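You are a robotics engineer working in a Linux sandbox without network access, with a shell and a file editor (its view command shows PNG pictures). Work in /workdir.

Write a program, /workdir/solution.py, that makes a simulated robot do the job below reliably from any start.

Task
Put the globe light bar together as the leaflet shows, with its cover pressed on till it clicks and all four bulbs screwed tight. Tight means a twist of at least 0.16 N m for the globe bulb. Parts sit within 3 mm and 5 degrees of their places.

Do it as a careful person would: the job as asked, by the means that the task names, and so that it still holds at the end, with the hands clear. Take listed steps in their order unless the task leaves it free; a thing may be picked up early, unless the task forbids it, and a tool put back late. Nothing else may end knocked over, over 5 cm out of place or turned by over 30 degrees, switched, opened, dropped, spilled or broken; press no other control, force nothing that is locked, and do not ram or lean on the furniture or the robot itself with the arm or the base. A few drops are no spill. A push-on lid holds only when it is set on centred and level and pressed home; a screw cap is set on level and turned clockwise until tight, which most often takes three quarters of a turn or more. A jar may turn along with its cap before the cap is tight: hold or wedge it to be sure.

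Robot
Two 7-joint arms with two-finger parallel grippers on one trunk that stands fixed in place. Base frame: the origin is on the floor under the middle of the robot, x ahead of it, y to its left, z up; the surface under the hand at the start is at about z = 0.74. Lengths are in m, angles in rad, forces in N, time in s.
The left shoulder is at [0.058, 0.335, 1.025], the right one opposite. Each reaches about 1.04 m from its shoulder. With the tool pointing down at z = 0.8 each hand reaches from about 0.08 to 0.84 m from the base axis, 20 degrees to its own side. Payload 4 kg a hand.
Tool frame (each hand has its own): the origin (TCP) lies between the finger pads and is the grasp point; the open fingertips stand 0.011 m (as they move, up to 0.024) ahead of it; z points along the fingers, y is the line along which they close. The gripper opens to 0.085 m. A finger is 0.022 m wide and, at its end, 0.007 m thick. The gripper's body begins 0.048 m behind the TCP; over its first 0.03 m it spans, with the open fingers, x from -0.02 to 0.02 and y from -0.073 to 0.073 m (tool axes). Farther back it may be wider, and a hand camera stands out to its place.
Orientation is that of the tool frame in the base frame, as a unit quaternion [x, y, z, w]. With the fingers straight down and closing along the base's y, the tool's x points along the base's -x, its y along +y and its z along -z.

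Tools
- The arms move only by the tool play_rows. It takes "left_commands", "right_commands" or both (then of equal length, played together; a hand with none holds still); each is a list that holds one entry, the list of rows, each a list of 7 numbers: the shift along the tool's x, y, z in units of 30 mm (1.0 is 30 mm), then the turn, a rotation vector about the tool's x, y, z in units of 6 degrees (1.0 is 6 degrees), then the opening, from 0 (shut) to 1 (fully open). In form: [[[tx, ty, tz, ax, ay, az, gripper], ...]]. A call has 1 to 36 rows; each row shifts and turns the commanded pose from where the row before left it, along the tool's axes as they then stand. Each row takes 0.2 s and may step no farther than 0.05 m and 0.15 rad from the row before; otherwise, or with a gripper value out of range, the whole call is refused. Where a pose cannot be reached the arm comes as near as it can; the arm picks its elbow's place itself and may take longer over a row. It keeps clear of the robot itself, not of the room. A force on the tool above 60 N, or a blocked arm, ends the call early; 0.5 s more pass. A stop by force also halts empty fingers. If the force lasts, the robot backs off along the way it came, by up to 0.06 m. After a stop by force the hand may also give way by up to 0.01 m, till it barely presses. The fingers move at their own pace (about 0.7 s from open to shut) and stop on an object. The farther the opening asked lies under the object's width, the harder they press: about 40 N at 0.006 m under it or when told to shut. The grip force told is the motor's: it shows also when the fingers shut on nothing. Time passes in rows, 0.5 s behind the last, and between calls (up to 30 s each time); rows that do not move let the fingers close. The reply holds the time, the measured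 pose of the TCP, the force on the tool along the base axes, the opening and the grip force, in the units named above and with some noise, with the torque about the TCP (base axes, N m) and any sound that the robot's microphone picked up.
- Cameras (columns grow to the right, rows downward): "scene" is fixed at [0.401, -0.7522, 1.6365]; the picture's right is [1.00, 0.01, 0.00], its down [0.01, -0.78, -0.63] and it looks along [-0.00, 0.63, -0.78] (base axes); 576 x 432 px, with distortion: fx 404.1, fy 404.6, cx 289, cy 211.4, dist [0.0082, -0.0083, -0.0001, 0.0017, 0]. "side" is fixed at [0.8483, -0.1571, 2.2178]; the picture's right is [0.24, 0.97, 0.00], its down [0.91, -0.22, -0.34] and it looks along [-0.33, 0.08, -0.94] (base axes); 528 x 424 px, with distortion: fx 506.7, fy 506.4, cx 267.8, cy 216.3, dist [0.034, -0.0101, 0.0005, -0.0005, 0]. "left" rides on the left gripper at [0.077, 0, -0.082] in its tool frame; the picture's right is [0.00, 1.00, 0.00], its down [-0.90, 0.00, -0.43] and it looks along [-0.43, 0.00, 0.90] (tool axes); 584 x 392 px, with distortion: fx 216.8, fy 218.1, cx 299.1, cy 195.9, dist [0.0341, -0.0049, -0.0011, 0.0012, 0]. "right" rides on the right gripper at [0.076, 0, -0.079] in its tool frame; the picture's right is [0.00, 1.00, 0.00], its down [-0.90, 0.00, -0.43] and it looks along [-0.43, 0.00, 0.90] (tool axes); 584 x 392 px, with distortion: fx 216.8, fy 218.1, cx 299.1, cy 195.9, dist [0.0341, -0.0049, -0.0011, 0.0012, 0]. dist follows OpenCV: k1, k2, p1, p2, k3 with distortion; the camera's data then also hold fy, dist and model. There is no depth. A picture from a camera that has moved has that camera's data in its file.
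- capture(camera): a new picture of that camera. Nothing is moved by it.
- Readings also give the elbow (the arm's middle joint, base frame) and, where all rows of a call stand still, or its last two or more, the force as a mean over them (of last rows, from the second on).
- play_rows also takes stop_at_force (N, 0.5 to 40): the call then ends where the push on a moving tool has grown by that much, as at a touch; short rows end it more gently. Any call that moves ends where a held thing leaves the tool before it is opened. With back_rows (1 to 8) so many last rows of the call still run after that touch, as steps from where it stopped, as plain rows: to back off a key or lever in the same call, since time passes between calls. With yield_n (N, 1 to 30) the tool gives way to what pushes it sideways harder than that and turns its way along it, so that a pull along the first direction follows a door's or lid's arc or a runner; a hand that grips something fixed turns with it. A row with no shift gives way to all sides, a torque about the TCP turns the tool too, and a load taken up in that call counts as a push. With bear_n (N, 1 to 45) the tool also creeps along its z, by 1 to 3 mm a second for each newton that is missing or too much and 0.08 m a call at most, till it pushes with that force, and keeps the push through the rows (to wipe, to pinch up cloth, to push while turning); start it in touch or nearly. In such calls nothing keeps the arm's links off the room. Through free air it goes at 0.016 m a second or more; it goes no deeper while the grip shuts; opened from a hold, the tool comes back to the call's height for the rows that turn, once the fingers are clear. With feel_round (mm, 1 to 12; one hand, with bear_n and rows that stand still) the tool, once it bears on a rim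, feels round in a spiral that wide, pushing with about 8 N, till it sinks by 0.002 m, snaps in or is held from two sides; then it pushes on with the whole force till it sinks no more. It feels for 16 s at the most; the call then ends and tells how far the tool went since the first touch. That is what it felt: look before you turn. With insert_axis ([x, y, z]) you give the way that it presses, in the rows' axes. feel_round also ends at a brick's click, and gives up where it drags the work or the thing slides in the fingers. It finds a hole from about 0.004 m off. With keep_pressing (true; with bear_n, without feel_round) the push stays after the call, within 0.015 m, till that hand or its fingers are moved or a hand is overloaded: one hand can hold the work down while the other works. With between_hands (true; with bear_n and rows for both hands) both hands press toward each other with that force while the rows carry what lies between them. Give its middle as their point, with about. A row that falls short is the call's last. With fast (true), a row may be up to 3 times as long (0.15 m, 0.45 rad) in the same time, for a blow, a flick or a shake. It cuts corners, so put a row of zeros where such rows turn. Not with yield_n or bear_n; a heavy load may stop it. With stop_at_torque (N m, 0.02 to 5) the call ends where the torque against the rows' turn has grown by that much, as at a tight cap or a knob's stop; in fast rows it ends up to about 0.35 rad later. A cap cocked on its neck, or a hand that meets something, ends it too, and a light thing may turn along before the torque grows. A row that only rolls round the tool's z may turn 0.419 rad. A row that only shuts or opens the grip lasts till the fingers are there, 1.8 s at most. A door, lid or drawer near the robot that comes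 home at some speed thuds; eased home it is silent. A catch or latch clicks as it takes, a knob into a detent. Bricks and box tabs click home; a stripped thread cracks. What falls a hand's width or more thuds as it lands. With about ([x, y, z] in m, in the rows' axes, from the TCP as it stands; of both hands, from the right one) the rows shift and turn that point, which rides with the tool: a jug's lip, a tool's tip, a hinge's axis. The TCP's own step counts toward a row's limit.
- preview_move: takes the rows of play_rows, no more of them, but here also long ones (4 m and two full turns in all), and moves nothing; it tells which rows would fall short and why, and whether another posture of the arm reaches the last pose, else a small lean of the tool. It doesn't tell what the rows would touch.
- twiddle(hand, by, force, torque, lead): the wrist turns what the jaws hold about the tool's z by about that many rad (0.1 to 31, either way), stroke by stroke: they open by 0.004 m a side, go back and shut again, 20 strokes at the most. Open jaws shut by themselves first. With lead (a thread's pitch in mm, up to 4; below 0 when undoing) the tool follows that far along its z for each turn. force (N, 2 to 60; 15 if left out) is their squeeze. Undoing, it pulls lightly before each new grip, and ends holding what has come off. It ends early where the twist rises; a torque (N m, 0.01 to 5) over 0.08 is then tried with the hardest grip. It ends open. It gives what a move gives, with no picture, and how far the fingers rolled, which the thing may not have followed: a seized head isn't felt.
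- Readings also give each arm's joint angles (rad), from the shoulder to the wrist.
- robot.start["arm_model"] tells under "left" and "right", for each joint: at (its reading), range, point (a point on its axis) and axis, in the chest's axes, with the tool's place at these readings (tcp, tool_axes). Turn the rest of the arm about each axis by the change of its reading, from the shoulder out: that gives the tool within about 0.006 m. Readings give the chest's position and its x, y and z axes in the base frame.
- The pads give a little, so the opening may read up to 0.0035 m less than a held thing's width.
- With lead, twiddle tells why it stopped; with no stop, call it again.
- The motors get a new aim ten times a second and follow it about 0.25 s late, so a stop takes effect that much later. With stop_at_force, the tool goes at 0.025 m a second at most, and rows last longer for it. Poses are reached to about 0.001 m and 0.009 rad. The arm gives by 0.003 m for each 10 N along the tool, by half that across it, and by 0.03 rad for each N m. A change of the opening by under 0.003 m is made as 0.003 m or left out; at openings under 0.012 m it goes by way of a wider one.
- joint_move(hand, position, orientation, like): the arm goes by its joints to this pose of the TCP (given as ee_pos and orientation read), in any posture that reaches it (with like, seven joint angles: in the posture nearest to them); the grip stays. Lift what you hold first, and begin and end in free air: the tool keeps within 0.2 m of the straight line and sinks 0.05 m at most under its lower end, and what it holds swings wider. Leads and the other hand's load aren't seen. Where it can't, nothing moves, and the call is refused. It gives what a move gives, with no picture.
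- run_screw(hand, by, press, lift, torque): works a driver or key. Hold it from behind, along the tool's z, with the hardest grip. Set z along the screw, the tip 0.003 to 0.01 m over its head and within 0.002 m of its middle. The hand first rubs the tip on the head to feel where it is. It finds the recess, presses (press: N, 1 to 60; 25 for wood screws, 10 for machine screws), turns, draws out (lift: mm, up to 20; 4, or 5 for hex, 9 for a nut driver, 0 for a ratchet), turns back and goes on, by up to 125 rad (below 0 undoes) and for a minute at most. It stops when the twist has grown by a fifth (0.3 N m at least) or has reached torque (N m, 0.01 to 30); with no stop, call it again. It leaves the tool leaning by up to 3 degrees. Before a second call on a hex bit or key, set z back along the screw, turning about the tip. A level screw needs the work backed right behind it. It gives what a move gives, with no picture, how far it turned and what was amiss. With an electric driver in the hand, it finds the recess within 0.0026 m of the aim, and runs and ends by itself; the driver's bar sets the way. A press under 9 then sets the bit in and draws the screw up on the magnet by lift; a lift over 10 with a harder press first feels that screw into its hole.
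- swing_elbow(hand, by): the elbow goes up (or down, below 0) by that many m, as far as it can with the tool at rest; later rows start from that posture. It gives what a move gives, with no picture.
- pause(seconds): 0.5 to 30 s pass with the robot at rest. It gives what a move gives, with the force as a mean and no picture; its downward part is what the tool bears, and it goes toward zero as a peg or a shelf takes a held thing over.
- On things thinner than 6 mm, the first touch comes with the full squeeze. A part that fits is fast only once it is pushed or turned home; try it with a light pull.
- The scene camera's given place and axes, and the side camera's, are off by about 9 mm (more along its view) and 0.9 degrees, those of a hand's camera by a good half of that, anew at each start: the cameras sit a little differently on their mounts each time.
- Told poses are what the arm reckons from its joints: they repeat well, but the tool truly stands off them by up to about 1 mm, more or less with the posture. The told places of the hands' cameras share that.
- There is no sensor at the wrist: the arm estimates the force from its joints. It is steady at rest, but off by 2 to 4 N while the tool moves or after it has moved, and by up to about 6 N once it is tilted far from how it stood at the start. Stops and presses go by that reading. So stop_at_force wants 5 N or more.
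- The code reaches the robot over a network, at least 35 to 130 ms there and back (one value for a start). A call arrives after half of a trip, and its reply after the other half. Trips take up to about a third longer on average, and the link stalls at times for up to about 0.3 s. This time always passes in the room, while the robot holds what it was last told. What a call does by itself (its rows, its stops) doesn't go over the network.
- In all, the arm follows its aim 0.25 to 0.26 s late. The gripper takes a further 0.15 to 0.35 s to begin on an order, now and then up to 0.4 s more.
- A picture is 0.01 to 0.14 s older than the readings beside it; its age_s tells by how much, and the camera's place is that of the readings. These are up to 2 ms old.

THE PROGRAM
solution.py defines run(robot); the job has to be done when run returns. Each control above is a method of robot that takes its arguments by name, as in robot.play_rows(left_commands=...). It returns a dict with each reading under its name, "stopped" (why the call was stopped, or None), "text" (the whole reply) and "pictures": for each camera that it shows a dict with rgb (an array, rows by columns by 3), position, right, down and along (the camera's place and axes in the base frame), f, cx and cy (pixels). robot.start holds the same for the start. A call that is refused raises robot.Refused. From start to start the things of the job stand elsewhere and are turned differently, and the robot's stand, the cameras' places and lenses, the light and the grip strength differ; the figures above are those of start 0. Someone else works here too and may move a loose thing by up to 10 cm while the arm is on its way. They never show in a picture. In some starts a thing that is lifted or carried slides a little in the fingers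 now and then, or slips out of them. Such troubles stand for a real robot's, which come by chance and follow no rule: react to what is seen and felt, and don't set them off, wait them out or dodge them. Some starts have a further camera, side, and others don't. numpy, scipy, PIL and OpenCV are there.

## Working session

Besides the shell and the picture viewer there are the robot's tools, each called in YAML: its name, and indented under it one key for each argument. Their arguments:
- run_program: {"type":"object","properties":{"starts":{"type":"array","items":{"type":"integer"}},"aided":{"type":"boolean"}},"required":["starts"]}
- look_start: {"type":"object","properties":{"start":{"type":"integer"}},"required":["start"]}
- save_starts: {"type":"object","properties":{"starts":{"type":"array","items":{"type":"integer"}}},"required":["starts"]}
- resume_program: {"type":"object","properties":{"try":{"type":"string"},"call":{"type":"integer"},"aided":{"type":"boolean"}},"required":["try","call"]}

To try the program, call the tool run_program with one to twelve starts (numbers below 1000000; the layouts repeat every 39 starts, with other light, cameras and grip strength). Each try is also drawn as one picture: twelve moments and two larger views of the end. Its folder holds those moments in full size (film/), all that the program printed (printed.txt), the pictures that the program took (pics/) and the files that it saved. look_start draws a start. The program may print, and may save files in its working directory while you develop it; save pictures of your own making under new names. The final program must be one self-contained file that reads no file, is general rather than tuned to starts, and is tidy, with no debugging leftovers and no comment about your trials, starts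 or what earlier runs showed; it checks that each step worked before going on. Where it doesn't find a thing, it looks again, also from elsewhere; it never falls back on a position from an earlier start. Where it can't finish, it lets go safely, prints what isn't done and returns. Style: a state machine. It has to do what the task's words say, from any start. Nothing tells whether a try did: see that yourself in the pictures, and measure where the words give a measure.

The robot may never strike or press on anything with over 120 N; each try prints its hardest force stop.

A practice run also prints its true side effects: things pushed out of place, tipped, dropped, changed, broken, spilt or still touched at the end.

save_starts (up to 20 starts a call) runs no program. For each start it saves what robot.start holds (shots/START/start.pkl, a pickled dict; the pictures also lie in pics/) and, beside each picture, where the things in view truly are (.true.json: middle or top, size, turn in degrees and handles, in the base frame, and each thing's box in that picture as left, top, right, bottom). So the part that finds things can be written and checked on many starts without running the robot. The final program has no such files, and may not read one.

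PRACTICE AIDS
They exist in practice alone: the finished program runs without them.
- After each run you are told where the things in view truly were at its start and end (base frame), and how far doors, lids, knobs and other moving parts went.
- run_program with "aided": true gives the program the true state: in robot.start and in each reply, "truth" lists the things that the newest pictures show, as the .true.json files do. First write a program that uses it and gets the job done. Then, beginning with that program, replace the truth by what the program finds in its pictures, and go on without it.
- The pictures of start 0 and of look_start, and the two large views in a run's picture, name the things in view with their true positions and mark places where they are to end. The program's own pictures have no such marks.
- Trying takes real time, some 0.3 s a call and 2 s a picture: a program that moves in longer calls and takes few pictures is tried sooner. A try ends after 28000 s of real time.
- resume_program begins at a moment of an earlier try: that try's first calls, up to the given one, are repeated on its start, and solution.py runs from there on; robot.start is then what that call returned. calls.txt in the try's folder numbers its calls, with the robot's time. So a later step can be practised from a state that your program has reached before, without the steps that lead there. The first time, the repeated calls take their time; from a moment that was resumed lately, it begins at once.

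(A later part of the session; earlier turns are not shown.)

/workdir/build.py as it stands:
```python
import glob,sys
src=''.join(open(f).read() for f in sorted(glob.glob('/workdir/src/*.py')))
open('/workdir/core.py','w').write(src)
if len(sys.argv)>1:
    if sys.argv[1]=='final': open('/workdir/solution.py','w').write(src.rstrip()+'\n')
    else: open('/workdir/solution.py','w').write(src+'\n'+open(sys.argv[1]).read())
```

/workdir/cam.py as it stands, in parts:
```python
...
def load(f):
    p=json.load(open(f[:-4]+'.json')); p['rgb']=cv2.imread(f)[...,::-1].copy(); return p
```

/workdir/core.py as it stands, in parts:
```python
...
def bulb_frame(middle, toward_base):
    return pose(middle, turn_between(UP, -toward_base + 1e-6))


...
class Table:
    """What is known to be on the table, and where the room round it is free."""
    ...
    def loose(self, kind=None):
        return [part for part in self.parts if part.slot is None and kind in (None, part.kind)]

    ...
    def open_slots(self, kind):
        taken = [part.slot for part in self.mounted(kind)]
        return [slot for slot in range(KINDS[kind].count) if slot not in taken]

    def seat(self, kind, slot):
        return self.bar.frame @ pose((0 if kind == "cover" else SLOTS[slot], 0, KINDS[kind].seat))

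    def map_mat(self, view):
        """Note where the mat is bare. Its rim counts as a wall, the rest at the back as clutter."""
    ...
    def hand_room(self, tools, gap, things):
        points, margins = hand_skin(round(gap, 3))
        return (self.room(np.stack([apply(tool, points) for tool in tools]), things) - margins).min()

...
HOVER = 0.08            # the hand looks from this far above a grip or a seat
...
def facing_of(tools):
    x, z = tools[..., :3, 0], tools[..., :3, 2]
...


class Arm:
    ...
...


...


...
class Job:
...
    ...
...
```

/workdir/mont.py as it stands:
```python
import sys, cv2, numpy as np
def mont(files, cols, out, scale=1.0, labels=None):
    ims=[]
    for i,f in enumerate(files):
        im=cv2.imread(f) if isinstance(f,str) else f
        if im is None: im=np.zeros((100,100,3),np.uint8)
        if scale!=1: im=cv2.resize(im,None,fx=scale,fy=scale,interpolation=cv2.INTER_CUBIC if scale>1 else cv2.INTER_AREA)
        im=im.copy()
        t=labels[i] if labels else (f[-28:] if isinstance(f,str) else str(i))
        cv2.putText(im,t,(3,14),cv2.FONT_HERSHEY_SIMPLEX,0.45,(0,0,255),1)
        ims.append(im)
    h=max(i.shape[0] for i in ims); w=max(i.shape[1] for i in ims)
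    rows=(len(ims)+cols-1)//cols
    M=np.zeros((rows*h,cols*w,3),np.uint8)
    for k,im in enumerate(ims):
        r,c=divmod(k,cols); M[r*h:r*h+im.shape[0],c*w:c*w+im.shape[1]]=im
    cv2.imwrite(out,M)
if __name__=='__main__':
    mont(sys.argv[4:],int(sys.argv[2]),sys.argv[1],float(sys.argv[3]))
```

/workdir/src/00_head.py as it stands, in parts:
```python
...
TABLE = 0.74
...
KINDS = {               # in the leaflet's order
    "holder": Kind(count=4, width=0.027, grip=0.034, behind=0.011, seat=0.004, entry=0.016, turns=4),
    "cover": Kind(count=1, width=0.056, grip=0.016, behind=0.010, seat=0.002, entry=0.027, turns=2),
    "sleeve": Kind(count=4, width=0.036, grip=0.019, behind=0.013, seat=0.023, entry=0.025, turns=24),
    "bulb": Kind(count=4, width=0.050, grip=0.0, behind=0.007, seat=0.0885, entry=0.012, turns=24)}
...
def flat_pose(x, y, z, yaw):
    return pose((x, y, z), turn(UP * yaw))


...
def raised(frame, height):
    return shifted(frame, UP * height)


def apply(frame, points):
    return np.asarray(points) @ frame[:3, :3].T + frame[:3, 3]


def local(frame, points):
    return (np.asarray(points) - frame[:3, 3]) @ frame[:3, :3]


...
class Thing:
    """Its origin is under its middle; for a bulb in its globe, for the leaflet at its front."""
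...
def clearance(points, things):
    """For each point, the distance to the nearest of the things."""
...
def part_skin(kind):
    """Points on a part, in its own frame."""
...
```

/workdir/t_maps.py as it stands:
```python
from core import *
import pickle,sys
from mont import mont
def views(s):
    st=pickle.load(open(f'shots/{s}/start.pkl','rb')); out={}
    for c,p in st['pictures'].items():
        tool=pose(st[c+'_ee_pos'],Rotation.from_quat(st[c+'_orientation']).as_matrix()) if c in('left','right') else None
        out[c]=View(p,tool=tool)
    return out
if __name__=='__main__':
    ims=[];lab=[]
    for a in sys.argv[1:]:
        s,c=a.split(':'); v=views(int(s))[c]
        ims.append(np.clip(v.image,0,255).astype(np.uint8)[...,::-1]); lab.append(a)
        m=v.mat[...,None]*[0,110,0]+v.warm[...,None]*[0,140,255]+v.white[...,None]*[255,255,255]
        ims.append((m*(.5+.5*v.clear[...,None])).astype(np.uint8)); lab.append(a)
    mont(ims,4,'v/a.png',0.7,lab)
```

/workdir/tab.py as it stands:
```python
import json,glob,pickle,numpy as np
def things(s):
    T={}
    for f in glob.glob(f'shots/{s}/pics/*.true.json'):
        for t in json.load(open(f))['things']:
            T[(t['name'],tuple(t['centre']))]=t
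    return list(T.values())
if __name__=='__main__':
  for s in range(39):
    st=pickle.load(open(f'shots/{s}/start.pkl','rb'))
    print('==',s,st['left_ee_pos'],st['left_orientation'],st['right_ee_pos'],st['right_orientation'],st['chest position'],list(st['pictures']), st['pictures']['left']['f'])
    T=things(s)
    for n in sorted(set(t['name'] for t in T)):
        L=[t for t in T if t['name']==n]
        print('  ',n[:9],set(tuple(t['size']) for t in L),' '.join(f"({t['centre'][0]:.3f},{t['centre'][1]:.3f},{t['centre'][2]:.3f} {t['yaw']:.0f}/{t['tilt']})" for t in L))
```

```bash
    level = x + (z - UP) * (x[..., 2] / (1 - z[..., 2]))[..., None]
    return np.arctan2(level[..., 1], level[..., 0])


class Arm:
    """One arm with its hand and camera. Every move starts from the pose last read."""

    def __init__(self, robot, side):
        self.robot, self.side, self.sign = robot, side, 1 if side == "left" else -1
        model = robot.start["arm_model"][side]
        self.shoulder = np.add(robot.start["chest position"], model["point"][1])
        self.roll_sense = -np.sign(np.dot(model["axis"][6], model["tool_axes"][2]))
        self.mount = None
        self.note(robot.start)
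        self.opening = FULL_GAP
        self.home = aimed((0.36, 0.38 * self.sign, 1.04), -UP, -2.0 * self.sign)

    def note(self, reply):
        self.reply = reply
        rotation = Rotation.from_quat(reply[self.side + "_orientation"]).as_matrix()
        self.tool = pose(reply[self.side + "_ee_pos"], rotation)
        self.gap = reply[self.side + "_finger_gap"]
        return reply

    def look(self):
        picture = self.robot.capture(camera=self.side)["pictures"][self.side]
        return View(picture, self.mount, self.tool, self.gap)

    def holds(self, kind):
        return -0.0045 < self.gap - KINDS[kind].width < 0.0025 and self.opening < self.gap - 0.003

    def wrist(self, tools):
        return tools[..., :3, 3] - WRIST * tools[..., :3, 2] - self.shoulder

    def bearing(self, tools):
        """The forearm's azimuth, with the elbow held a little outward."""
        wrist = self.wrist(tools)
        return np.arctan2(wrist[..., 1], wrist[..., 0]) - 0.2 * self.sign

    def roll(self, tools):
        return wrap(facing_of(tools) - self.bearing(tools))

    def strain(self, tools, lift=0.0):
        """How awkward poses are for this arm, also when lifted; infinite where out of reach."""
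        wrist = self.wrist(tools) + UP * lift
        length = np.linalg.norm(wrist, axis=-1)
        at_wrist = np.arccos(np.clip(
            (length ** 2 + FOREARM ** 2 - UPPER_ARM ** 2) / (2 * length * FOREARM), -1, 1))
        slope = np.arcsin(wrist[..., 2] / length) - at_wrist
        forearm = unit(wrist * (1, 1, 0)) * np.cos(slope)[..., None] + UP * np.sin(slope)[..., None]
        bend = np.arccos(np.clip(np.sum(forearm * tools[..., :3, 2], -1), -1, 1))
        tilt, roll = np.arccos(np.clip(-tools[..., 2, 2], -1, 1)), np.abs(self.roll(tools))
        cost = ((tilt / 0.6) ** 2 + 2 * ramp(length, 0.68, 0.73) + 2 * ramp(-length, -0.34, -0.27)
                + ramp(roll, 2.2, 2.75) + ramp(-bend, -0.35, 0) + ramp(bend, 1.7, 2.0))
        crossed = (tools[..., 1, 3] * self.sign < -0.2) | (wrist[..., 1] * self.sign < -0.5)
        within = (length > 0.27) & (length < 0.728) & (roll < 2.75) & (bend < 2.0) & (tilt < 1.1)
        return np.where(within & ~crossed, cost, np.inf)

    def glide(self, start, goal, step=0.04):
        """The poses from start to goal, turning the way round that the last joint allows."""
        first, distance = self.roll(start), apart(start, goal)
        if start is self.tool and abs(first) > 2.6:
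            told = self.roll_sense * self.reply[self.side + "_joint angles"][6]
            first = told + wrap(first - told)
        swing = self.roll(goal) - first + self.bearing(goal) - self.bearing(start)
        if abs(wrap(swing)) < 0.3 and distance < 0.15:
            swing = wrap(swing)
        lean = np.linalg.norm(goal[:3, 2] - start[:3, 2])
        count = int(np.ceil(max(distance / step, np.hypot(swing, lean) / 0.125, 1e-6)))
        return [aimed(start[:3, 3] + share * (goal - start)[:3, 3],
                      unit(start[:3, 2] + share * (goal - start)[:3, 2]),
                      facing_of(start) + share * swing)
                for share in np.arange(1, count + 1) / count]

    def path(self, stops, step=0.04, start=None):
        """The poses through these stops, resting for a row at each."""
        poses, last = [], self.tool if start is None else start
        for stop in stops:
            poses += self.glide(last, stop, step)
            poses.append(poses[-1])
            last = stop
        return poses

    def rows(self, poses, start=None):
        starts = [self.tool if start is None else start, *poses]
        steps = [inverse(a) @ b for a, b in zip(starts, poses)]
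        return [[*map(float, step[:3, 3] / 0.03),
                 *map(float, Rotation.from_matrix(step[:3, :3]).as_rotvec(degrees=True) / 6),
                 self.opening / FULL_GAP] for step in steps]

    def play(self, rows, **options):
        for first in range(0, len(rows), 36):
            commands = {self.side + "_commands": [rows[first:first + 36]]}
            if self.note(self.robot.play_rows(**commands, **options))["stopped"]:
                break
        return self.reply

    def can_follow(self, poses):
        """Whether the robot expects to follow these poses."""
        few = poses[::-int(np.ceil(len(poses) / 36))][::-1]
        try:
            reply = self.robot.preview_move(**{self.side + "_commands": [self.rows(few)]})
        except self.robot.Refused:
            return True
        return "would fall short" not in reply["text"]

    def move(self, *stops, step=0.04):
        for _ in range(3):
            if self.play(self.rows(self.path(stops, step)))["stopped"]:
                raise Hindered(self.reply["stopped"])
            stops = stops[-1:]
            miss = inverse(self.tool) @ stops[0]
            if np.linalg.norm(miss[:3, 3]) < 0.004 and angle_of(miss) < 0.03:
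                return
            if np.linalg.norm(miss[:3, 3]) > 0.03 or angle_of(miss) > 0.2:
                break
        raise Hindered("the arm fell short")

    def lower(self, depth, force=8.0, step=0.004):
        """Go straight down until something is touched, and tell whether it was."""
        rows = self.rows(self.glide(self.tool, raised(self.tool, -depth), step))
        return bool(self.play(rows, stop_at_force=force)["stopped"])

    def settle_at(self, goal, points):
        """Come down to a pose till these points of the tool frame are right to a hair."""
        for _ in range(3):
            self.move(raised(goal, 0.009), goal, step=0.01)
            if np.abs(apply(self.tool, points) - apply(goal, points))[:, :2].max() < 0.00035:
                return

    def set_gap(self, gap):
        self.opening = min(gap, FULL_GAP)
        self.play(self.rows([self.tool]))


E
cat > src/60_plan.py <<'E'
# ------------------------------------------------------------------ planning

SPINS = np.arange(24) * np.pi / 12
LEANS = {"holder": (0, -0.2, 0.2, -0.4, 0.4, -0.6, 0.6, -0.8),
         "cover": (0, -0.15, 0.15, -0.3, 0.3),
         "sleeve": (0, -0.2, 0.2, -0.4, 0.4, -0.6, 0.6, -0.8),
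         "bulb": (-0.6, -0.45, -0.75, -0.3, -0.9)}
BULB_LEANS_ASIDE = (-1.2, 1.2, -0.9, -1.5, 1.5, -0.6)


@dataclass
class Plan:
    arm: Arm
    part: Thing
    grasp: np.ndarray       # the tool in the part's frame
    goal: np.ndarray        # the part's frame when it is let go
    slot: int               # None where it is only put down elsewhere
    cost: float

    @property
    def pick(self):
        return self.part.frame @ self.grasp

    @property
    def place(self):
        return self.goal @ self.grasp


def open_gap(kind):
    return KINDS[kind].width + 0.012


def grasps_of(part, leans):
    """Tool poses in a part's frame, with the pads on its sides."""
    kind, up = KINDS[part.kind], part.frame[2, :3]
    first = np.arctan2(up[1], up[0]) if abs(up[2]) < 0.9 else 0.0
    spins, places = ((0, np.pi), (0, -0.014, 0.014)) if part.kind == "cover" else (SPINS, (0,))
    grasps = np.array([pose((along, 0, kind.grip), turn(UP * (first + spin)) @ FINGERS_DOWN)
                       @ pose(rotation=turn(Y_AXIS * lean)) @ pose(-UP * kind.behind)
                       for lean in leans for spin in spins for along in places])
    return grasps[np.abs((part.frame @ grasps)[:, 2, 1]) < 0.3]


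def turned_copies(frame, count):
    return np.array([frame @ flat_pose(0, 0, 0, 2 * np.pi * k / count) for k in range(count)])


def crowding(table, tool, kind, things):
    """The cost of how near the open hand comes to things on its way down to a pose."""
    near = [thing for thing in things
            if np.linalg.norm(thing.point - tool[:3, 3]) < EXTENT[thing.kind] + 0.3]
    room = table.hand_room([tool, raised(tool, 0.025), raised(tool, HOVER)], open_gap(kind), near)
    return np.inf if room < 0.001 else 0.006 / min(room, 0.012)


def plans_for(table, arm, part, goals, leans, slot=None, ignore=(), most=6):
    """The best ways for an arm to take a part to one of these goal frames."""
    things, grasps = table.things(part, *ignore), grasps_of(part, leans)
    picks, places = part.frame @ grasps, goals[:, None] @ grasps
    cost = arm.strain(picks, HOVER) + arm.strain(places, HOVER) + 20 * np.abs(grasps[:, 0, 3]) * (
        part.kind == "cover")
    cost += 0.1 * (np.abs(arm.roll(picks) - arm.roll(arm.tool)) + np.abs(arm.roll(places) - arm.roll(picks)))
    crowded, plans = {}, []
    for index in np.argsort(cost, axis=None):
        g, k = np.unravel_index(index, cost.shape)
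        total = cost[g, k]
        if total == np.inf or (len(plans) >= most and total + 1 > plans[most - 1].cost):
            break
        for tool in (picks[k], places[g, k]):
            key = np.round(tool, 3).tobytes()
            if key not in crowded and total < np.inf:
                crowded[key] = crowding(table, tool, part.kind, things)
            total += crowded.get(key, 0)
        if total < np.inf:
            plans = sorted(plans + [Plan(arm, part, grasps[k], goals[g], slot, total)],
                           key=lambda plan: plan.cost)
    return plans[:most]


def mounting_plans(table, arm, part, ignore=()):
    """Ways to put a part into the open slot that lies nearest to the arm and can be served."""
    seats = {slot: table.seat(part.kind, slot) for slot in table.open_slots(part.kind)}
    for slot in sorted(seats, key=lambda slot: np.linalg.norm(seats[slot][:3, 3] - arm.shoulder)):
        goals = turned_copies(seats[slot], KINDS[part.kind].turns)
        plans = plans_for(table, arm, part, goals, LEANS[part.kind], slot, ignore)
        if plans:
            return plans
    return []


def free_spots(table, part):
    """Places on the bare mat with room all round, the roomiest near the part first."""
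    spots = apply(table.axes, table.cells[::3, ::3][table.bare[::3, ::3]]) + UP * 0.002
    spots = spots[table.on_mat(spots, 0.06) & (local(table.axes, spots)[:, 1] < 0.2)]
    room = np.min([thing.distance(spots) for thing in table.things(part)], 0)
    worth = np.minimum(room, 0.09) - 0.05 * np.linalg.norm(spots - part.point, axis=1)
    chosen = []
    for k in np.argsort(-worth):
        if room[k] > 0.05 and all(np.linalg.norm(spots[k] - spot) > 0.07 for spot in chosen):
            chosen.append(spots[k])
    return [np.array([*spot[:2], TABLE]) for spot in chosen]


def resting_frames(kind, spot):
    if kind != "bulb":
        return turned_copies(pose(spot), 24)
    return np.array([bulb_frame(spot + UP * GLOBE, way * np.cos(BULB_DROOP) - UP * np.sin(BULB_DROOP))
                     for way in spokes(8)])


def relay_plans(table, arms, part):
    """Ways to put a part down where an arm can afterwards take it to the bar."""
    leans = BULB_LEANS_ASIDE if part.kind == "bulb" else LEANS[part.kind]
    for spot in free_spots(table, part)[:14]:
        frames = resting_frames(part.kind, spot)
        options = []
        for frame in frames if part.kind == "bulb" else frames[:1]:
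            goals = turned_copies(frame, 24) if part.kind != "bulb" else np.array([frame])
            if part.kind == "bulb":
                goals = goals @ flat_pose(0, 0, 0, spin_of(frame) - spin_of(part.frame))
            plans = [plan for arm in arms for plan in plans_for(table, arm, part, goals, leans, most=2)]
            if not plans:
                continue
            later = Thing(part.kind, frame)
            onward = [plan.cost for arm in arms for plan in mounting_plans(table, arm, later, (part,))]
            for plan in plans:
                plan.cost += min(onward, default=np.inf)
            options += [plan for plan in plans if plan.cost < np.inf]
        if options:
            return sorted(options, key=lambda plan: plan.cost)
    return []


def spin_of(frame):
    """The azimuth of the vertical in a lying part's own frame."""
    return np.arctan2(frame[2, 1], frame[2, 0])


def route(table, arm, start, goal, load=None):
    """Stops from start to goal, at the lowest height at which hand and load clear everything."""
    things = table.things() if load is None else table.things(load.part)
    points, margins = hand_skin(round(arm.gap, 2))
    if load is not None:
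        carried = local(load.grasp, part_skin(load.part.kind))
        points, margins = np.vstack([points, carried]), np.append(margins, np.zeros(len(carried)))
    if apart(start, goal) < 0.012 and angle_of(inverse(start) @ goal) < 0.1:
        return [goal]
    lowest = max(start[2, 3], goal[2, 3])
    best = (-np.inf, None)
    for rise, inward in itertools.product((0, 0.025, 0.05, 0.08, 0.12), (0, 0.1, 0.2)):
        ends = [raised(end, lowest + rise - end[2, 3]) for end in (start, goal)]
        if inward:
            way = arm.glide(*ends)
            middle = way[len(way) // 2]
            ends.insert(1, shifted(middle, -inward * table.axes[:3, 1]))
        way = np.array(arm.path(ends[1:], start=ends[0]))
        if np.linalg.norm(arm.wrist(way), axis=1).max() > 0.731:
            ends = [pulled_in(arm, end) for end in ends]
            way = np.array(arm.path(ends[1:], start=ends[0]))
        swept = np.stack([apply(tool, points) for tool in way])
        room = min((table.room(swept, things) - margins).min(), swept[..., 2].min() - TABLE - 0.042)
        stops = [end for end in ends if min(apart(end, start), apart(end, goal)) > 0.004] + [goal]
        if room > 0.012:
            return stops
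        best = max(best, (room, stops), key=lambda item: item[0])
    if best[0] < 0.002:
        raise Hindered("no clear way")
    return best[1]


def pulled_in(arm, tool):
    """The pose, moved level toward the shoulder as far as the arm's length demands."""
    wrist = arm.wrist(tool)
    level = np.linalg.norm(wrist[:2])
    allowed = np.sqrt(max(0.728 ** 2 - wrist[2] ** 2, 0.04))
    return shifted(tool, -unit(wrist * (1, 1, 0)) * max(0, level - allowed))


def viewpoint(table, arm, point, distance, facings):
    """A clear, reachable pose with the tool pointing at a point from that distance."""
    outward = unit((point - arm.shoulder) * (1, 1, 0))
    for tilt in np.arange(0, 0.75, 0.1):
        direction = outward * np.sin(tilt) - UP * np.cos(tilt)
        for facing in facings:
            tool = aimed(point - distance * direction, direction, facing)
            if arm.strain(tool, 0.02) < np.inf and table.hand_room([tool], FULL_GAP, table.things()) > 0.02:
                return tool
    return None


E
cat > src/70_job.py <<'E'
# ------------------------------------------------------------------- the job

TIGHT = 0.30            # N m, well above the 0.16 asked for
NUDGES = 0.0009 * np.array([(0, 0), (1, 0), (-1, 0), (0, 0), (0, 1), (0, -1),
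                            (2, 0), (-2, 0), (1, 1), (-1, -1), (1, -1), (-1, 1)])


class Job:
    """The state machine. Each state is a method that returns the next state.

    locate -> survey -> choose -> reach -> grip -> carry -> insert -> check -> choose ...
    After the cover comes press, after a bulb tighten. A part that is in the way, or out
    of one arm's reach, goes by put_down. A missing part leads to search, a move that was
    stopped to recover. It ends in finish.
    """

    def __init__(self, robot):
        self.robot = robot
        self.arms = [Arm(robot, "right"), Arm(robot, "left")]
        self.arm = self.arms[0]
        self.table = None
        self.plan = None
        self.holding = False
        self.clicked = False
        self.searches = 0
        self.mishaps = 0

    def run(self):
        state = self.locate
        for _ in range(700):
            try:
                state = state()
            except (Hindered, self.robot.Refused) as trouble:
                print(f"{state.__name__}: {trouble}")
                state = self.recover
            if state is None:
                return
        self.finish()

    # Moving and looking, for all states.

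    def use(self, arm):
        """Make an arm the working one, with the other one out of its way."""
        for other in self.arms:
            if other is not arm:
                self.park(other)
        self.arm = arm

    def park(self, arm):
        if apart(arm.tool, arm.home) > 0.02:
            arm.move(*route(self.table, arm, arm.tool, arm.home))

    def travel(self, goal):
        load = self.plan if self.holding else None
        self.arm.move(*route(self.table, self.arm, self.arm.tool, goal, load))

    def view_of(self, point, distance, facing=None):
        """Point the working hand at a point and take a picture; None where it cannot."""
        facing = facing_of(self.arm.tool) if facing is None else facing
        facings = facing + 0.3 * np.array([0, 1, -1, 2, -2, 3, -3])
        tool = viewpoint(self.table, self.arm, point, distance, facings)
        if tool is None:
            return None
        self.travel(tool)
        return self.arm.look()

    def nearest_arm(self, point):
        arms = [arm for arm in self.arms if arm.mount is not None]
        return min(arms, key=lambda arm: np.linalg.norm(arm.shoulder - point))

    def look_at_load(self):
        """Take a picture, and measure how the part sits in the fingers."""
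        arm, plan = self.arm, self.plan
        part, view = plan.part, arm.look()
        frame = arm.tool @ inverse(plan.grasp)
        pivot = arm.tool @ pose(UP * KINDS[part.kind].behind)
        spin = {"holder": 0.03, "cover": 0.004, "sleeve": 0.0, "bulb": 0.03}[part.kind]
        firm = fit(part.kind, frame, [view], (0.001, 0.0007, 0.0004, 0.004, 0.008, spin), pivot=pivot)
        slid = fit(part.kind, frame, [view], (0.003, 0.0007, 0.003, 0.01, 0.09, 2 * spin), pivot=pivot)
        found = slid if slid.quality > firm.quality + 0.05 else firm
        if found.quality > 0.3:
            plan.grasp = inverse(found.frame) @ arm.tool
        part.frame = arm.tool @ inverse(plan.grasp)
        return view

    def seat_in(self, view, kind, slot):
        """The frame that a part is to take, as this picture shows its place."""
        table = self.table
        if kind in ("holder", "cover"):
            found = fit("bar", table.bar.frame, [view], (0.0012, 0.0012, 0.0005, 0, 0, 0.003),
                        table.things(table.bar))
            change = found.frame @ inverse(table.bar.frame)
        else:
            holder = next(part for part in table.mounted("holder") if part.slot == slot)
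            found = fit("socket", holder.frame, [view], (0.0012, 0.0012, 0.0002, 0, 0, 0),
                        [self.plan.part])
            change = pose(found.frame[:3, 3] - table.seat("holder", slot)[:3, 3])
        return (change if found.quality > 0.35 else np.eye(4)) @ table.seat(kind, slot)

    def placing(self, goal):
        """The tool pose that brings the held part to a goal with the least turn."""
        plan, kind = self.plan, self.plan.part.kind
        frame = self.arm.tool @ inverse(plan.grasp)
        rotation = turn_between(frame[:3, 2], goal[:3, 2]) @ frame[:3, :3]
        if kind in ("holder", "cover") and plan.slot is not None:
            error = yaw_of(goal) - yaw_of(rotation)
            rotation = turn(UP * wrap(error, 2 * np.pi / KINDS[kind].turns)) @ rotation
        return pose(goal[:3, 3], rotation) @ plan.grasp

    def let_go(self):
        self.arm.set_gap(open_gap(self.plan.part.kind))
        self.plan.part.frame = self.arm.tool @ inverse(self.plan.grasp)
        self.holding = False
        self.arm.move(pulled_in(self.arm, raised(self.arm.tool, HOVER)), step=0.025)

    # The states.

    def locate(self):
        """Find the bar and the leaflet, if need be with the hands drawn back."""
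        pictures = self.robot.start["pictures"]
        for rise in (0.05, 0.05, None):
            arms = {arm.side: arm for arm in self.arms}
            views = [View(picture, tool=arms[name].tool if name in arms else None)
                     for name, picture in pictures.items()]
            bar, score = find_bar(views, (0.5, 0), 0.6, np.arange(0, 2 * np.pi, 0.04))
            if score > 0.4:
                leaflet, _ = find_leaflet(views, bar)
                leaflet = fit("leaflet", leaflet, views, (0.015, 0.008, 0, 0, 0, 0.03)).frame
                self.table = Table(bar, leaflet)
                for view in views:
                    self.table.map_mat(view)
                return self.survey
            if rise:
                for arm in self.arms:
                    arm.move(shifted(arm.tool, (-0.04, 0.06 * arm.sign, rise)))
                pictures = {name: self.robot.capture(camera=name)["pictures"][name] for name in pictures}
        return self.finish

    def survey(self):
        """Calibrate each hand's camera on the bar, and look over its half of the table."""
        table, seen = self.table, []
        for arm in self.arms:
            side = np.sign(local(table.axes, arm.shoulder)[0])
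            point = apply(table.axes, (0.08 * side, 0, BAR_TOP))
            if np.linalg.norm(point - arm.shoulder) > 0.85:
                continue
            self.use(arm)
            toward = np.arctan2(*(point - arm.shoulder)[1::-1]) - 0.2 * arm.sign
            rolls = np.sign(arm.roll(arm.tool)) * np.array([2.4, 1.4, 0.2, -0.9, -2.2])
            views = [self.view_of(point, distance, toward + roll)
                     for roll, distance in zip(rolls, (0.2, 0.11, 0.2, 0.11, 0.15))]
            views = [view for view in views if view is not None]
            result = calibrate(views, table.bar.frame)
            if result is None:
                continue
            arm.mount, table.bar.frame = result
            for view in views:
                view.remount(arm.mount)
            for u, v, facing in ((0.3, 0.12, side), (0.3, -0.05, 2 * side)):
                view = self.view_of(apply(table.axes, (u * side, v, 0)), 0.26,
                                    yaw_of(table.axes) + np.pi / 2 + facing * -np.pi / 2)
                views += [view] if view else []
            seen += views
        if not seen:
            return self.retry(self.survey)
        leaflet = fit("leaflet", table.leaflet.frame, seen, (0.008, 0.008, 0, 0, 0, 0.02))
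        table.leaflet.frame = leaflet.frame
        table.find_cover(seen, table.bar.point, 0.4)
        for view in seen:
            table.scan(view)
        return self.choose

    def retry(self, state):
        self.mishaps += 1
        return state if self.mishaps < 25 else self.finish

    def next_kind(self):
        return next((kind for kind in KINDS if self.table.open_slots(kind)), None)

    def choose(self):
        """Pick the next thing to do, in the leaflet's order."""
        table, kind = self.table, self.next_kind()
        if table.mounted("cover") and not self.clicked:
            return self.press
        if any(not bulb.tight for bulb in table.mounted("bulb")):
            return self.tighten
        if kind is None:
            return self.finish
        arms = [arm for arm in self.arms if arm.mount is not None]
        for plans in self.options(kind, arms):
            for plan in plans:
                self.use(plan.arm)
                if self.feasible(plan):
                    self.plan = plan
                    return self.reach
        return self.search

    def options(self, kind, arms):
        """Lists of plans, the most useful first."""
        table = self.table
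        seated_cover = Thing("cover", table.seat("cover", 0))
        for part in table.loose() if kind in ("holder", "cover") else ():
            flat = apply(part.frame, part_skin(part.kind)) * (1, 1, 0) + UP * (TABLE + 0.01)
            if part.kind not in (kind, "cover") and seated_cover.distance(flat).min() < 0.002:
                yield relay_plans(table, arms, part)
        pairs = sorted(itertools.product(table.loose(kind), arms), key=lambda pair: (
            np.linalg.norm(pair[0].point - pair[1].shoulder) + 0.2 * pair[0].failures
            + 0.15 * (pair[1] is not self.arm)))
        pairs = [(part, arm) for part, arm in pairs if part.failures < 6]
        for part, arm in pairs:
            yield mounting_plans(table, arm, part)
        for part in {part: None for part, _ in pairs if kind != "cover"}:
            yield relay_plans(table, arms, part)
        for part, arm in pairs:
            others = [other for other in table.loose() if other is not part and other.kind != "cover"]
            for plan in mounting_plans(table, arm, part, others)[:1]:
                for other in others:
                    if table.hand_room([plan.pick, plan.place], open_gap(kind), [other]) < 0.001:
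                        yield relay_plans(table, arms, other)

    def feasible(self, plan):
        arm = plan.arm
        above_pick, above_place = raised(plan.pick, HOVER), raised(plan.place, HOVER)
        try:
            stops = [*route(self.table, arm, arm.tool, above_pick), plan.pick, above_pick,
                     *route(self.table, arm, above_pick, above_place, plan), plan.place]
        except Hindered:
            return False
        return arm.can_follow(arm.path(stops))

    def search(self):
        """Look over the table again, from other places each time."""
        table, kind = self.table, self.next_kind()
        self.searches += 1
        if self.searches > 8:
            return self.finish
        spots = [apply(table.axes, (u, v, 0)) for u in (-0.48, -0.24, 0, 0.24, 0.48) for v in (-0.1, 0.16)]
        last = self.arm.tool[:3, 3] * (1, 1, 0) + UP * TABLE
        views, before = [], table.loose(kind)
        for spot in [last] + sorted(spots, key=lambda spot: np.linalg.norm(spot - last)):
            self.use(self.nearest_arm(spot))
            view = self.view_of(spot, 0.2, 1.9 * self.searches)
            if view is None:
                continue
            views.append(view)
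            table.scan(view)
            if kind == "cover":
                table.find_cover(views, table.bar.point, 0.5)
            if any(part not in before for part in table.loose(kind)):
                break
        return self.choose

    def reach(self):
        """Go above the part and look again, since it may have been moved."""
        arm, plan, table = self.arm, self.plan, self.table
        part = plan.part
        arm.opening = open_gap(part.kind)
        for height in (HOVER, 0.04):
            planned = plan.pick
            self.travel(raised(planned, height)) if height == HOVER else arm.move(raised(planned, height))
            if not self.sees(part, arm.look()):
                part.failures += 1
                return self.look_round
            shift = inverse(planned) @ plan.pick
            if (np.linalg.norm(shift[:3, 3]) > 0.012 or angle_of(shift) > 0.2 or arm.strain(plan.pick) == np.inf
                    or crowding(table, plan.pick, part.kind, table.things(part)) == np.inf):
                part.failures += 0.3
                arm.move(raised(planned, HOVER))
                return self.choose
        return self.grip

    def sees(self, part, view):
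        """Find the part in a close picture, keeping the planned grasp as it was in the room."""
        before = part.frame
        if part.kind == "cover":
            self.table.scan(view)
            found = fit("cover", before, [view], (0.002, 0.002, 0, 0, 0, 0.01), self.table.things(part))
            part.frame = found.frame
            return found.quality > 0.45
        kind = part.kind
        part.seen_from = np.inf
        if part not in self.table.scan(view) or part.kind != kind:
            return False
        rotation = turn_between(before[:3, 2], part.frame[:3, 2]) @ before[:3, :3]
        if kind == "holder":
            rotation = turn(UP * wrap(yaw_of(part.frame) - yaw_of(rotation), np.pi / 2)) @ rotation
        part.frame = pose(part.point, rotation)
        return True

    def look_round(self):
        """The part is not where it was: look at that spot from higher up."""
        table, part = self.table, self.plan.part
        if part in table.parts:
            table.parts.remove(part)
        self.arm.move(pulled_in(self.arm, raised(self.arm.tool, 0.04)))
        self.arm.opening = FULL_GAP
        spot, views = part.point * (1, 1, 0) + UP * TABLE, []
        for swing in (0, 1.5):
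            facing = facing_of(self.arm.tool) - swing * np.sign(self.arm.roll(self.arm.tool))
            view = self.view_of(spot, 0.2, facing)
            if view is not None:
                views.append(view)
                table.scan(view)
        if part.kind == "cover" and views:
            table.find_cover(views, spot, 0.2)
        return self.retry(self.choose)

    def grip(self):
        arm, plan = self.arm, self.plan
        kind = plan.part.kind
        arm.move(raised(plan.pick, 0.034))
        if not arm.lower(arm.tool[2, 3] - plan.pick[2, 3]):
            before = arm.tool
            arm.set_gap(KINDS[kind].width - 0.009)
            if arm.holds(kind):
                grasp = inverse(plan.part.frame) @ before
                centred = local(inverse(grasp), UP * KINDS[kind].grip * 0 + grasp[:3, 3] * 0)
                middle = local(grasp, UP * KINDS[kind].grip)
                plan.grasp = grasp @ pose(Y_AXIS * middle[1])
                self.holding = True
                return self.carry
            arm.set_gap(open_gap(kind))
        plan.part.failures += 1
        arm.move(raised(plan.pick, HOVER))
        return self.look_round

    def carry(self):
        arm, plan = self.arm, self.plan
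        arm.move(pulled_in(arm, raised(arm.tool, 0.06)), step=0.02)
        if not arm.holds(plan.part.kind):
            raise Hindered("the part has left the fingers")
        self.look_at_load()
        self.travel(raised(plan.place, HOVER))
        return self.put_down if plan.slot is None else self.insert

    def insert(self):
        """Measure part and seat in one picture, lower the part, and feel whether it went in."""
        arm, plan, table = self.arm, self.plan, self.table
        name = plan.part.kind
        kind = KINDS[name]
        ends = np.array([(-0.14, 0, 0), (0.14, 0, 0)]) * (name == "cover") - UP * BULB_TIP * (name == "bulb")
        seat = table.seat(name, plan.slot)
        for attempt, nudge in enumerate(NUDGES):
            if attempt % 3 == 0:
                peek = raised(self.placing(seat), HOVER)
                arm.move(pulled_in(arm, shifted(peek, -0.065 * table.axes[:3, 1] * (name == "cover"))))
                if not arm.holds(name):
                    raise Hindered("the part has left the fingers")
                seat = self.seat_in(self.look_at_load(), name, plan.slot)
                tool = self.placing(seat)
                if arm.strain(tool) == np.inf or crowding(table, tool, name, table.things(plan.part)) == np.inf:
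                    break
                arm.move(raised(tool, kind.entry + 0.02))
            across = np.cross(tool[:3, 1], UP)
            aim = shifted(tool, nudge[0] * unit(across) + nudge[1] * unit(np.cross(UP, across)))
            arm.settle_at(raised(aim, kind.entry + 0.004), local(plan.grasp, ends))
            arm.lower(kind.entry + 0.009, force=12.0 if name == "cover" else 8.0, step=0.003)
            if not arm.holds(name):
                raise Hindered("the part has left the fingers")
            if arm.tool[2, 3] - tool[2, 3] < 0.0045:
                self.clicked |= "snap" in arm.reply["text"]
                self.let_go()
                return self.check
            arm.move(raised(aim, kind.entry + 0.012), step=0.01)
        plan.part.failures += 1
        return self.take_back

    def check(self):
        """See that the part sits where it belongs."""
        plan, view = self.plan, self.arm.look()
        part = plan.part
        seat = pose(self.table.seat(part.kind, plan.slot)[:3, 3], self.table.bar.frame[:3, :3])
        found = fit(part.kind, seat, [view], (0.001, 0.001, 0.002, 0.005, 0.005, 0.005))
        if found.quality < 0.3 or abs(found.frame[2, 3] - seat[2, 3]) > 0.006:
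            part.failures += 1
            return self.look_round
        part.slot, part.frame = plan.slot, seat
        self.table.scan(view)
        self.searches = 0
        return self.choose

    def take_back(self):
        """Find a free spot for a part that would not go in, to take it anew."""
        arm, plan, table = self.arm, self.plan, self.table
        arm.move(pulled_in(arm, raised(arm.tool, 0.04)))
        things = table.things(plan.part)
        for spot in free_spots(table, plan.part):
            for frame in resting_frames(plan.part.kind, spot):
                goals = turned_copies(frame, 24 if plan.part.kind == "bulb" else 1)
                goal = goals[np.argmin(arm.strain(goals @ plan.grasp, HOVER))]
                tool = goal @ plan.grasp
                if (arm.strain(tool, HOVER) < 3 and crowding(table, tool, plan.part.kind, things) < np.inf
                        and clearance(apply(goal, part_skin(plan.part.kind)), things).min() > 0.01):
                    plan.goal, plan.slot = goal, None
                    self.travel(raised(plan.place, HOVER))
                    return self.put_down
        return self.finish

    def put_down(self):
        arm, plan = self.arm, self.plan
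        self.look_at_load()
        arm.move(raised(self.placing(plan.goal), 0.012), step=0.02)
        arm.lower(0.016, force=6.0, step=0.002)
        self.let_go()
        plan.part.seen_from = np.inf
        self.table.scan(arm.look())
        return self.choose

    def press(self):
        """Press the middle of the cover with the shut fingers till it clicks."""
        table = self.table
        point = apply(table.bar.frame, UP * (KINDS["cover"].seat + COVER_HEIGHT))
        self.use(self.nearest_arm(point))
        arm = self.arm
        tool = viewpoint(table, arm, point, 0.08, yaw_of(table.axes) + np.array([np.pi, 0]))
        if tool is None:
            return self.finish
        arm.opening = 0.0
        self.travel(tool)
        touch = tool @ pose(UP * (0.08 - tip_ahead(0.0)))
        arm.move(raised(touch, 0.008))
        arm.lower(0.014, step=0.002)
        for force in (20, 32, 45):
            self.clicked |= "snap" in arm.reply["text"]
            if not self.clicked:
                arm.play(arm.rows([arm.tool] * 6), bear_n=force)
        self.clicked |= "snap" in arm.reply["text"]
        arm.play(arm.rows(arm.path([tool])))
        self.clicked = True
        return self.choose

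    def tighten(self):
        """Take a bulb that stands in its holder from above, and screw it tight."""
        table = self.table
        bulb = next(bulb for bulb in table.mounted("bulb") if not bulb.tight)
        grip = bulb.point + UP * KINDS["bulb"].behind
        tools = np.array([aimed(grip, -UP, facing) for facing in SPINS])
        arm = min((arm for arm in self.arms if arm.mount is not None),
                  key=lambda arm: arm.strain(tools, 0.045).min() + 2 * (arm is not self.arm))
        self.use(arm)
        tool = tools[np.argmin(arm.strain(tools, 0.045) + 0.1 * np.abs(arm.roll(tools) - arm.roll(arm.tool)))]
        arm.opening = open_gap("bulb")
        self.travel(raised(tool, 0.045))
        found = fit("bulb", bulb.frame, [arm.look()], (0.0012, 0.0012, 0.0005, 0, 0, 0))
        if found.quality > 0.4:
            tool = shifted(tool, (found.frame[:3, 3] - bulb.point) * (1, 1, 0))
        arm.settle_at(tool, np.zeros((1, 3)))
        rolled = 0.0
        for _ in range(3):
            reply = arm.note(self.robot.twiddle(hand=arm.side, by=22 - min(rolled, 18), force=15,
                                                torque=TIGHT, lead=2.8))
            rolled += abs(reply["fingers rolled"])
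            if "torque asked" in (reply["stopped"] or ""):
                break
        arm.opening = arm.gap
        arm.move(raised(arm.tool, 0.055))
        found = fit("bulb", raised(bulb.frame, -THREAD_DEPTH / 2), [arm.look()], (0.0006, 0.0006, 0.004, 0, 0, 0))
        print("tight?", rolled, found.frame[2, 3] - bulb.point[2], found.quality)
        bulb.tight, bulb.frame = True, raised(bulb.frame, -THREAD_DEPTH)
        return self.choose

    def recover(self):
        """After a move that went wrong: get clear, and find out where the part is."""
        arm = self.arm
        if self.holding and arm.holds(self.plan.part.kind):
            self.plan.part.failures += 1
            return self.retry(self.take_back)
        arm.play(arm.rows(arm.path([pulled_in(arm, raised(arm.tool, max(0.0, TABLE + 0.15 - arm.tool[2, 3])))])))
        if self.holding:
            self.holding = False
            self.plan.part.frame = arm.tool @ inverse(self.plan.grasp)
            return self.retry(self.look_round)
        if self.plan is not None:
            self.plan.part.failures += 1
        return self.retry(self.choose if self.table and self.table.parts else self.locate)

    def finish(self):
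        """Leave the hands clear, and say what is not done."""
        if self.table is None:
            print("Not done: the light bar was not found.")
            return None
        for arm in self.arms:
            try:
                if self.holding and arm is self.arm:
                    arm.lower(0.25)
                    self.let_go()
                self.park(arm)
            except (Hindered, self.robot.Refused) as trouble:
                print(f"finish: {trouble}")
        missing = [f"{len(self.table.open_slots(kind))} {kind}(s) not mounted"
                   for kind in KINDS if self.table.open_slots(kind)]
        print("Not done: " + "; ".join(missing) if missing else "Done.")
        return None


def run(robot):
    Job(robot).run()
E
cat > logx.py <<'E'

# ---- development logging
import time as _t, pickle as _p, traceback as _tb
_L=open('log.txt','w'); _T0=_t.time()
def log(*a): print(*a,file=_L); _L.flush()
def mm(v): return ' '.join('%.1f'%(x*1000) for x in np.ravel(v))
def fr(f): return mm(f[:3,3])+' y%.1f t%.1f'%(np.degrees(yaw_of(f)),np.degrees(tilt_of(f)))
_STD=('time','left_','right_','chest','left joints','right joints','stopped in')
_N=[0]
class _R:
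    def __init__(s,r): s.r=r; s.start=r.start; s.Refused=r.Refused; s.t=0
    def __getattr__(s,n):
        def f(**k):
            t=_t.time()
            try: r=getattr(s.r,n)(**k)
            except s.Refused as e: log('   REFUSED',n,e); raise
            _N[0]+=1; dt=_t.time()-t
            if n=='capture':
                log('   #%d capture %s'%(_N[0],k['camera'])); s.truth=r.get('truth')
            elif n=='preview_move': log('   #%d preview %.1fs'%(_N[0],dt),r['text'][:230])
            else:
                h=k.get('hand') or ('left' if 'left_commands' in k else 'right'); s.t=r['time']
                x=[l for l in r['text'].split('\n') if not l.startswith(_STD)]
                T=pose(r[h+'_ee_pos'],Rotation.from_quat(r[h+'_orientation']).as_matrix())
                log('   #%d %s %s%s t%.0f %.1fs'%(_N[0],h[0],n[:4],len(k[h+'_commands'][0]) if n=='play_rows' else '',r['time'],dt),mm(T[:3,3]),'f%.0f t%.0f'%(np.degrees(facing_of(T)),np.degrees(np.arccos(min(1,-T[2,2])))),'F',r[h+'_wrist_force'],'gap',mm(r[h+'_finger_gap']),'J',r[h+'_joint angles'][4:],{a:b for a,b in k.items() if 'comm' not in a and a!='hand'} or '',' | '.join(x)[:300])
            return r
        return f
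_fit=fit
def fit(kind,frame,views,spread,others=(),pivot=None):
    r=_fit(kind,frame,views,spread,others,pivot)
    import sys
    who=sys._getframe(1).f_code.co_name
    if who not in('measure','<listcomp>'):
        ax=frame if pivot is None else pivot; d=Rotation.from_matrix(ax[:3,:3].T@r.frame[:3,:3]@frame[:3,:3].T@ax[:3,:3]).as_rotvec(degrees=True)
        log('      fit',who,kind,'q%.2f n%d'%(r.quality,r.count),'d',mm((r.frame-frame)[:3,3]@ax[:3,:3]),'r',d.round(1))
    return r
_cal=calibrate
def calibrate(views,bar):
    r=_cal(views,bar)
    log('   CAL',None if r is None else (mm(r[0][:3,3]),mm(Rotation.from_matrix(r[0][:3,:3]).as_rotvec()),fr(r[1]))); return r
def _wrap(name):
    f=getattr(Job,name)
    def g(self):
        p=self.plan
        log('==',name,'#%d real %.0f'%(_N[0],_t.time()-_T0),*(() if name!='reach' else (p.arm.side,p.part.kind,fr(p.part.frame),'slot',p.slot,'cost %.1f'%p.cost,'goal',fr(p.goal))))
        if name=='choose':
            log('   loose:','; '.join(q.kind[0]+' '+' '.join('%.0f'%(x*1000) for x in q.point[:2]) for q in self.table.loose()))
            _p.dump((self.table,[(a.mount,a.reply) for a in self.arms],self.clicked,self.arm.side),open('snap_%03d.pkl'%_N[0],'wb')) if SNAP else 0
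        return f(self)
    g.__name__=name; setattr(Job,name,g)
SNAP=False
for _n in 'locate survey choose search reach look_round grip carry insert check take_back put_down press tighten recover finish'.split(): _wrap(_n)
def run(robot):
    try: Job(_R(robot)).run()
    except Exception: log(_tb.format_exc()); print(_tb.format_exc()[-600:])
    print('calls',_N[0],'real %.0f'%(_t.time()-_T0))
E
sed -i '/centred = local(inverse(grasp)/d' src/70_job.py
python3 build.py logx.py; python3 -c "import solution"; wc -l solution.py
```

```text
1782 solution.py
```

```bash
cd /workdir && wc -l src/* && cat > t_plan.py <<'E'
from t_maps import *
from tab import things
import time,sys
B=pickle.load(open('bars.pkl','rb'))
NAME={'holder':'lampholder','sleeve':'sleeve','bulb':'globe bulb','cover':'cover'}
class R:
    class Refused(Exception): pass
rng=np.random.default_rng(1)
for s in map(int,sys.argv[1:]) if len(sys.argv)>1 else range(39):
    r=R(); r.start=pickle.load(open(f'shots/{s}/start.pkl','rb')); job=Job(r)
    F,K,L=B[s]; T=job.table=Table(F,L)
    for a in job.arms: a.mount=np.eye(4); a.tool=a.home
    if s==3: job.arms[1].mount=None
    for t in things(s):
        for k,n in NAME.items():
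            if n in t['name']:
                c=np.array(t['centre']); y=np.radians(t['yaw'])
                if k=='bulb':
                    for _ in range(50):
                        y=rng.uniform(-3.2,3.2); w=np.array([np.cos(y)*.934,np.sin(y)*.934,-.358]); f=bulb_frame(np.array([*(c-.0135*w)[:2],.765]),w)
                        if clearance(apply(f,part_skin('bulb')),T.things()).min()>0: break
                else: f=flat_pose(*c[:2],TABLE,y)
                T.parts.append(Thing(k,f))
    for v in views(s).values(): T.map_mat(v)
    t0=time.time(); out=[]; n=len(T.parts)
    for it in range(30):
        kind=next((k for k in KINDS if T.open_slots(k) and T.loose(k)),None)
        if kind is None: break
        plan=None
        for plans in job.options(kind,[a for a in job.arms if a.mount is not None]):
            for p in plans:
                try:
                    route(T,p.arm,p.arm.tool,raised(p.pick,HOVER)); route(T,p.arm,raised(p.pick,HOVER),raised(p.place,HOVER),p); plan=p; break
                except Hindered: out.append('H')
            if plan: break
        if plan is None: out.append('STUCK '+kind+str([local(F,p.point)[:2].round(2).tolist() for p in T.loose(kind)])); break
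        out.append(f"{plan.arm.side[0]}{plan.part.kind[0].upper()}{'*' if plan.slot is None else ''}{plan.cost:.0f}")
        plan.arm.tool=raised(plan.place,HOVER); job.arm=plan.arm; plan.part.frame=plan.goal; plan.part.slot=plan.slot
        if plan.part.kind=='bulb' and plan.slot is not None: plan.part.frame=raised(plan.goal,-.008)
        for a in job.arms:
            if a is not plan.arm: a.tool=a.home
    print(s,n,'%.0fs'%(time.time()-t0),' '.join(out))
E
python3 build.py logx.py; timeout 560 python3 t_plan.py 0 1 2 3 4 5 7 19 20
```

```text
  252 src/00_head.py
   94 src/10_view.py
  249 src/20_fit.py
  171 src/30_find.py
  120 src/40_table.py
  153 src/50_arm.py
  190 src/60_plan.py
  496 src/70_job.py
 1725 total
0 13 7s rH2 rH2 lH2 lH2 lC2 lS1 rS1 rS1 lS1 lB7 rB5 lB*5 lB4 STUCK bulb[[0.07, -0.06]]
1 13 3s rH1 rH2 lH1 lH2 lC1 lS1 lS1 rS1 rS3 rB4 lB4 lB6 STUCK bulb[[0.32, 0.03]]
2 13 1s rB*9 rH2 rH1 lH2 lH2 rC1 rS1 lS1 lS1 rS2 rB4 rB4 rB7 lB4
3 13 1s rH1 rH1 rH2 rH3 rC1 rS1 rS1 rS4 rS4 rB4 rB10 rB3 rB9
4 13 1s rS*3 rH1 rH2 rH4 lH2 lC2 lS1 lS1 rS1 rS1 rB4 rB6 lB6 lB4
5 13 18s rH2 lH2 lH2 lH6 lC3 lS1 lS2 lS2 lS4 rB4 rB*14 lB5 lB*15 rB5 STUCK bulb[[-0.07, -0.05]]
7 13 2s rS*3 lB*14 lH1 lH3 lH6 rH4 rC1 rS1 lS1 lS2 rS3 rB4 lB8 lB3 rB*7 rB3
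19 13 1s rH2 rH2 rH1 lH1 lC2 lS1 lS1 lS1 lS1 lB4 rB7 lB6 lB*5 lB3
20 13 5s rH2 lH1 rH2 lH6 STUCK cover[[-0.03, -0.07]]
```

```bash
cd /workdir && cat >> t_plan.py <<'E'
    if 'STUCK' in out[-1] and len(sys.argv)>1 and len(sys.argv)<4:
        part=T.loose(kind)[0]; slot=T.open_slots(kind)[0]; print('slot',slot,T.seat(kind,slot)[:3,3],part.point,T.low,T.high)
        for a in job.arms:
            G=grasps_of(part,LEANS[kind][:1]); 
            print(a.side,'pick',[(round(float(a.strain(t,HOVER)),1),round(1000*T.hand_room([t],open_gap(kind),T.things(part)))) for t in part.frame@G])
            pl=turned_copies(T.seat(kind,slot),KINDS[kind].turns)@G[0]
            print('  place',[(round(np.degrees(facing_of(t))),round(float(a.strain(t,HOVER)),1),round(1000*T.hand_room([t],open_gap(kind),T.things(part)))) for t in pl])
E
python3 t_plan.py 0 20
```

```text
0 13 7s rH2 rH2 lH2 lH2 lC2 lS1 rS1 rS1 lS1 lB7 rB5 lB*5 lB4 STUCK bulb[[0.07, -0.06]]
slot 2 [ 0.48036152 -0.05749862  0.8285    ] [ 0.42348136 -0.08522848  0.765     ] [-0.7  -0.22] [0.68 0.48]
right pick [(1.3, -8), (1.1, -10), (inf, -118), (inf, -115), (inf, -118), (1.8, -4)]
  place [(-159, 2.2, 8), (-144, inf, 8), (-129, inf, 18), (-114, 1.5, 7), (-99, 1.0, 1), (-84, 1.0, 2), (-69, 1.0, 4), (-54, 1.0, 21), (-39, 1.0, 10), (-24, 1.0, 7), (-9, 1.3, 16), (6, 1.8, 18), (21, 2.6, 8), (36, inf, 8), (51, 2.3, 18), (66, 1.6, 7), (81, 1.1, 1), (96, 1.0, 2), (111, 1.0, 4), (126, 1.0, 21), (141, 1.0, 10), (156, 1.0, 7), (171, 1.0, 16), (-174, 1.1, 18)]
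left pick [(1.2, -8), (1.1, -10), (inf, -118), (inf, -115), (inf, -118), (1.6, -4)]
  place [(-159, 1.0, 8), (-144, 1.0, 8), (-129, inf, 18), (-114, inf, 7), (-99, inf, 1), (-84, inf, 2), (-69, inf, 4), (-54, inf, 21), (-39, inf, 10), (-24, inf, 7), (-9, inf, 16), (6, inf, 18), (21, 1.5, 8), (36, 1.0, 8), (51, 1.0, 18), (66, 1.0, 7), (81, 1.0, 1), (96, 1.3, 2), (111, 1.9, 4), (126, inf, 21), (141, inf, 10), (156, 1.5, 7), (171, 1.0, 16), (-174, 1.0, 18)]
20 13 6s rH2 lH1 rH2 lH6 STUCK cover[[-0.03, -0.07]]
slot 0 [0.685 0.045 0.742] [0.613 0.078 0.74 ] [-0.69 -0.23] [0.7  0.49]
right pick [(1.1, -3), (1.4, -4), (0.8, -4), (0.8, -3), (1.1, -4), (0.5, -4)]
  place [(-90, inf, -5), (90, inf, -5)]
left pick [(0.0, -3), (0.0, -4), (0.0, -4), (0.1, -3), (0.0, -4), (0.1, -4)]
  place [(-90, 0.8, -5), (90, 0.8, -5)]
```

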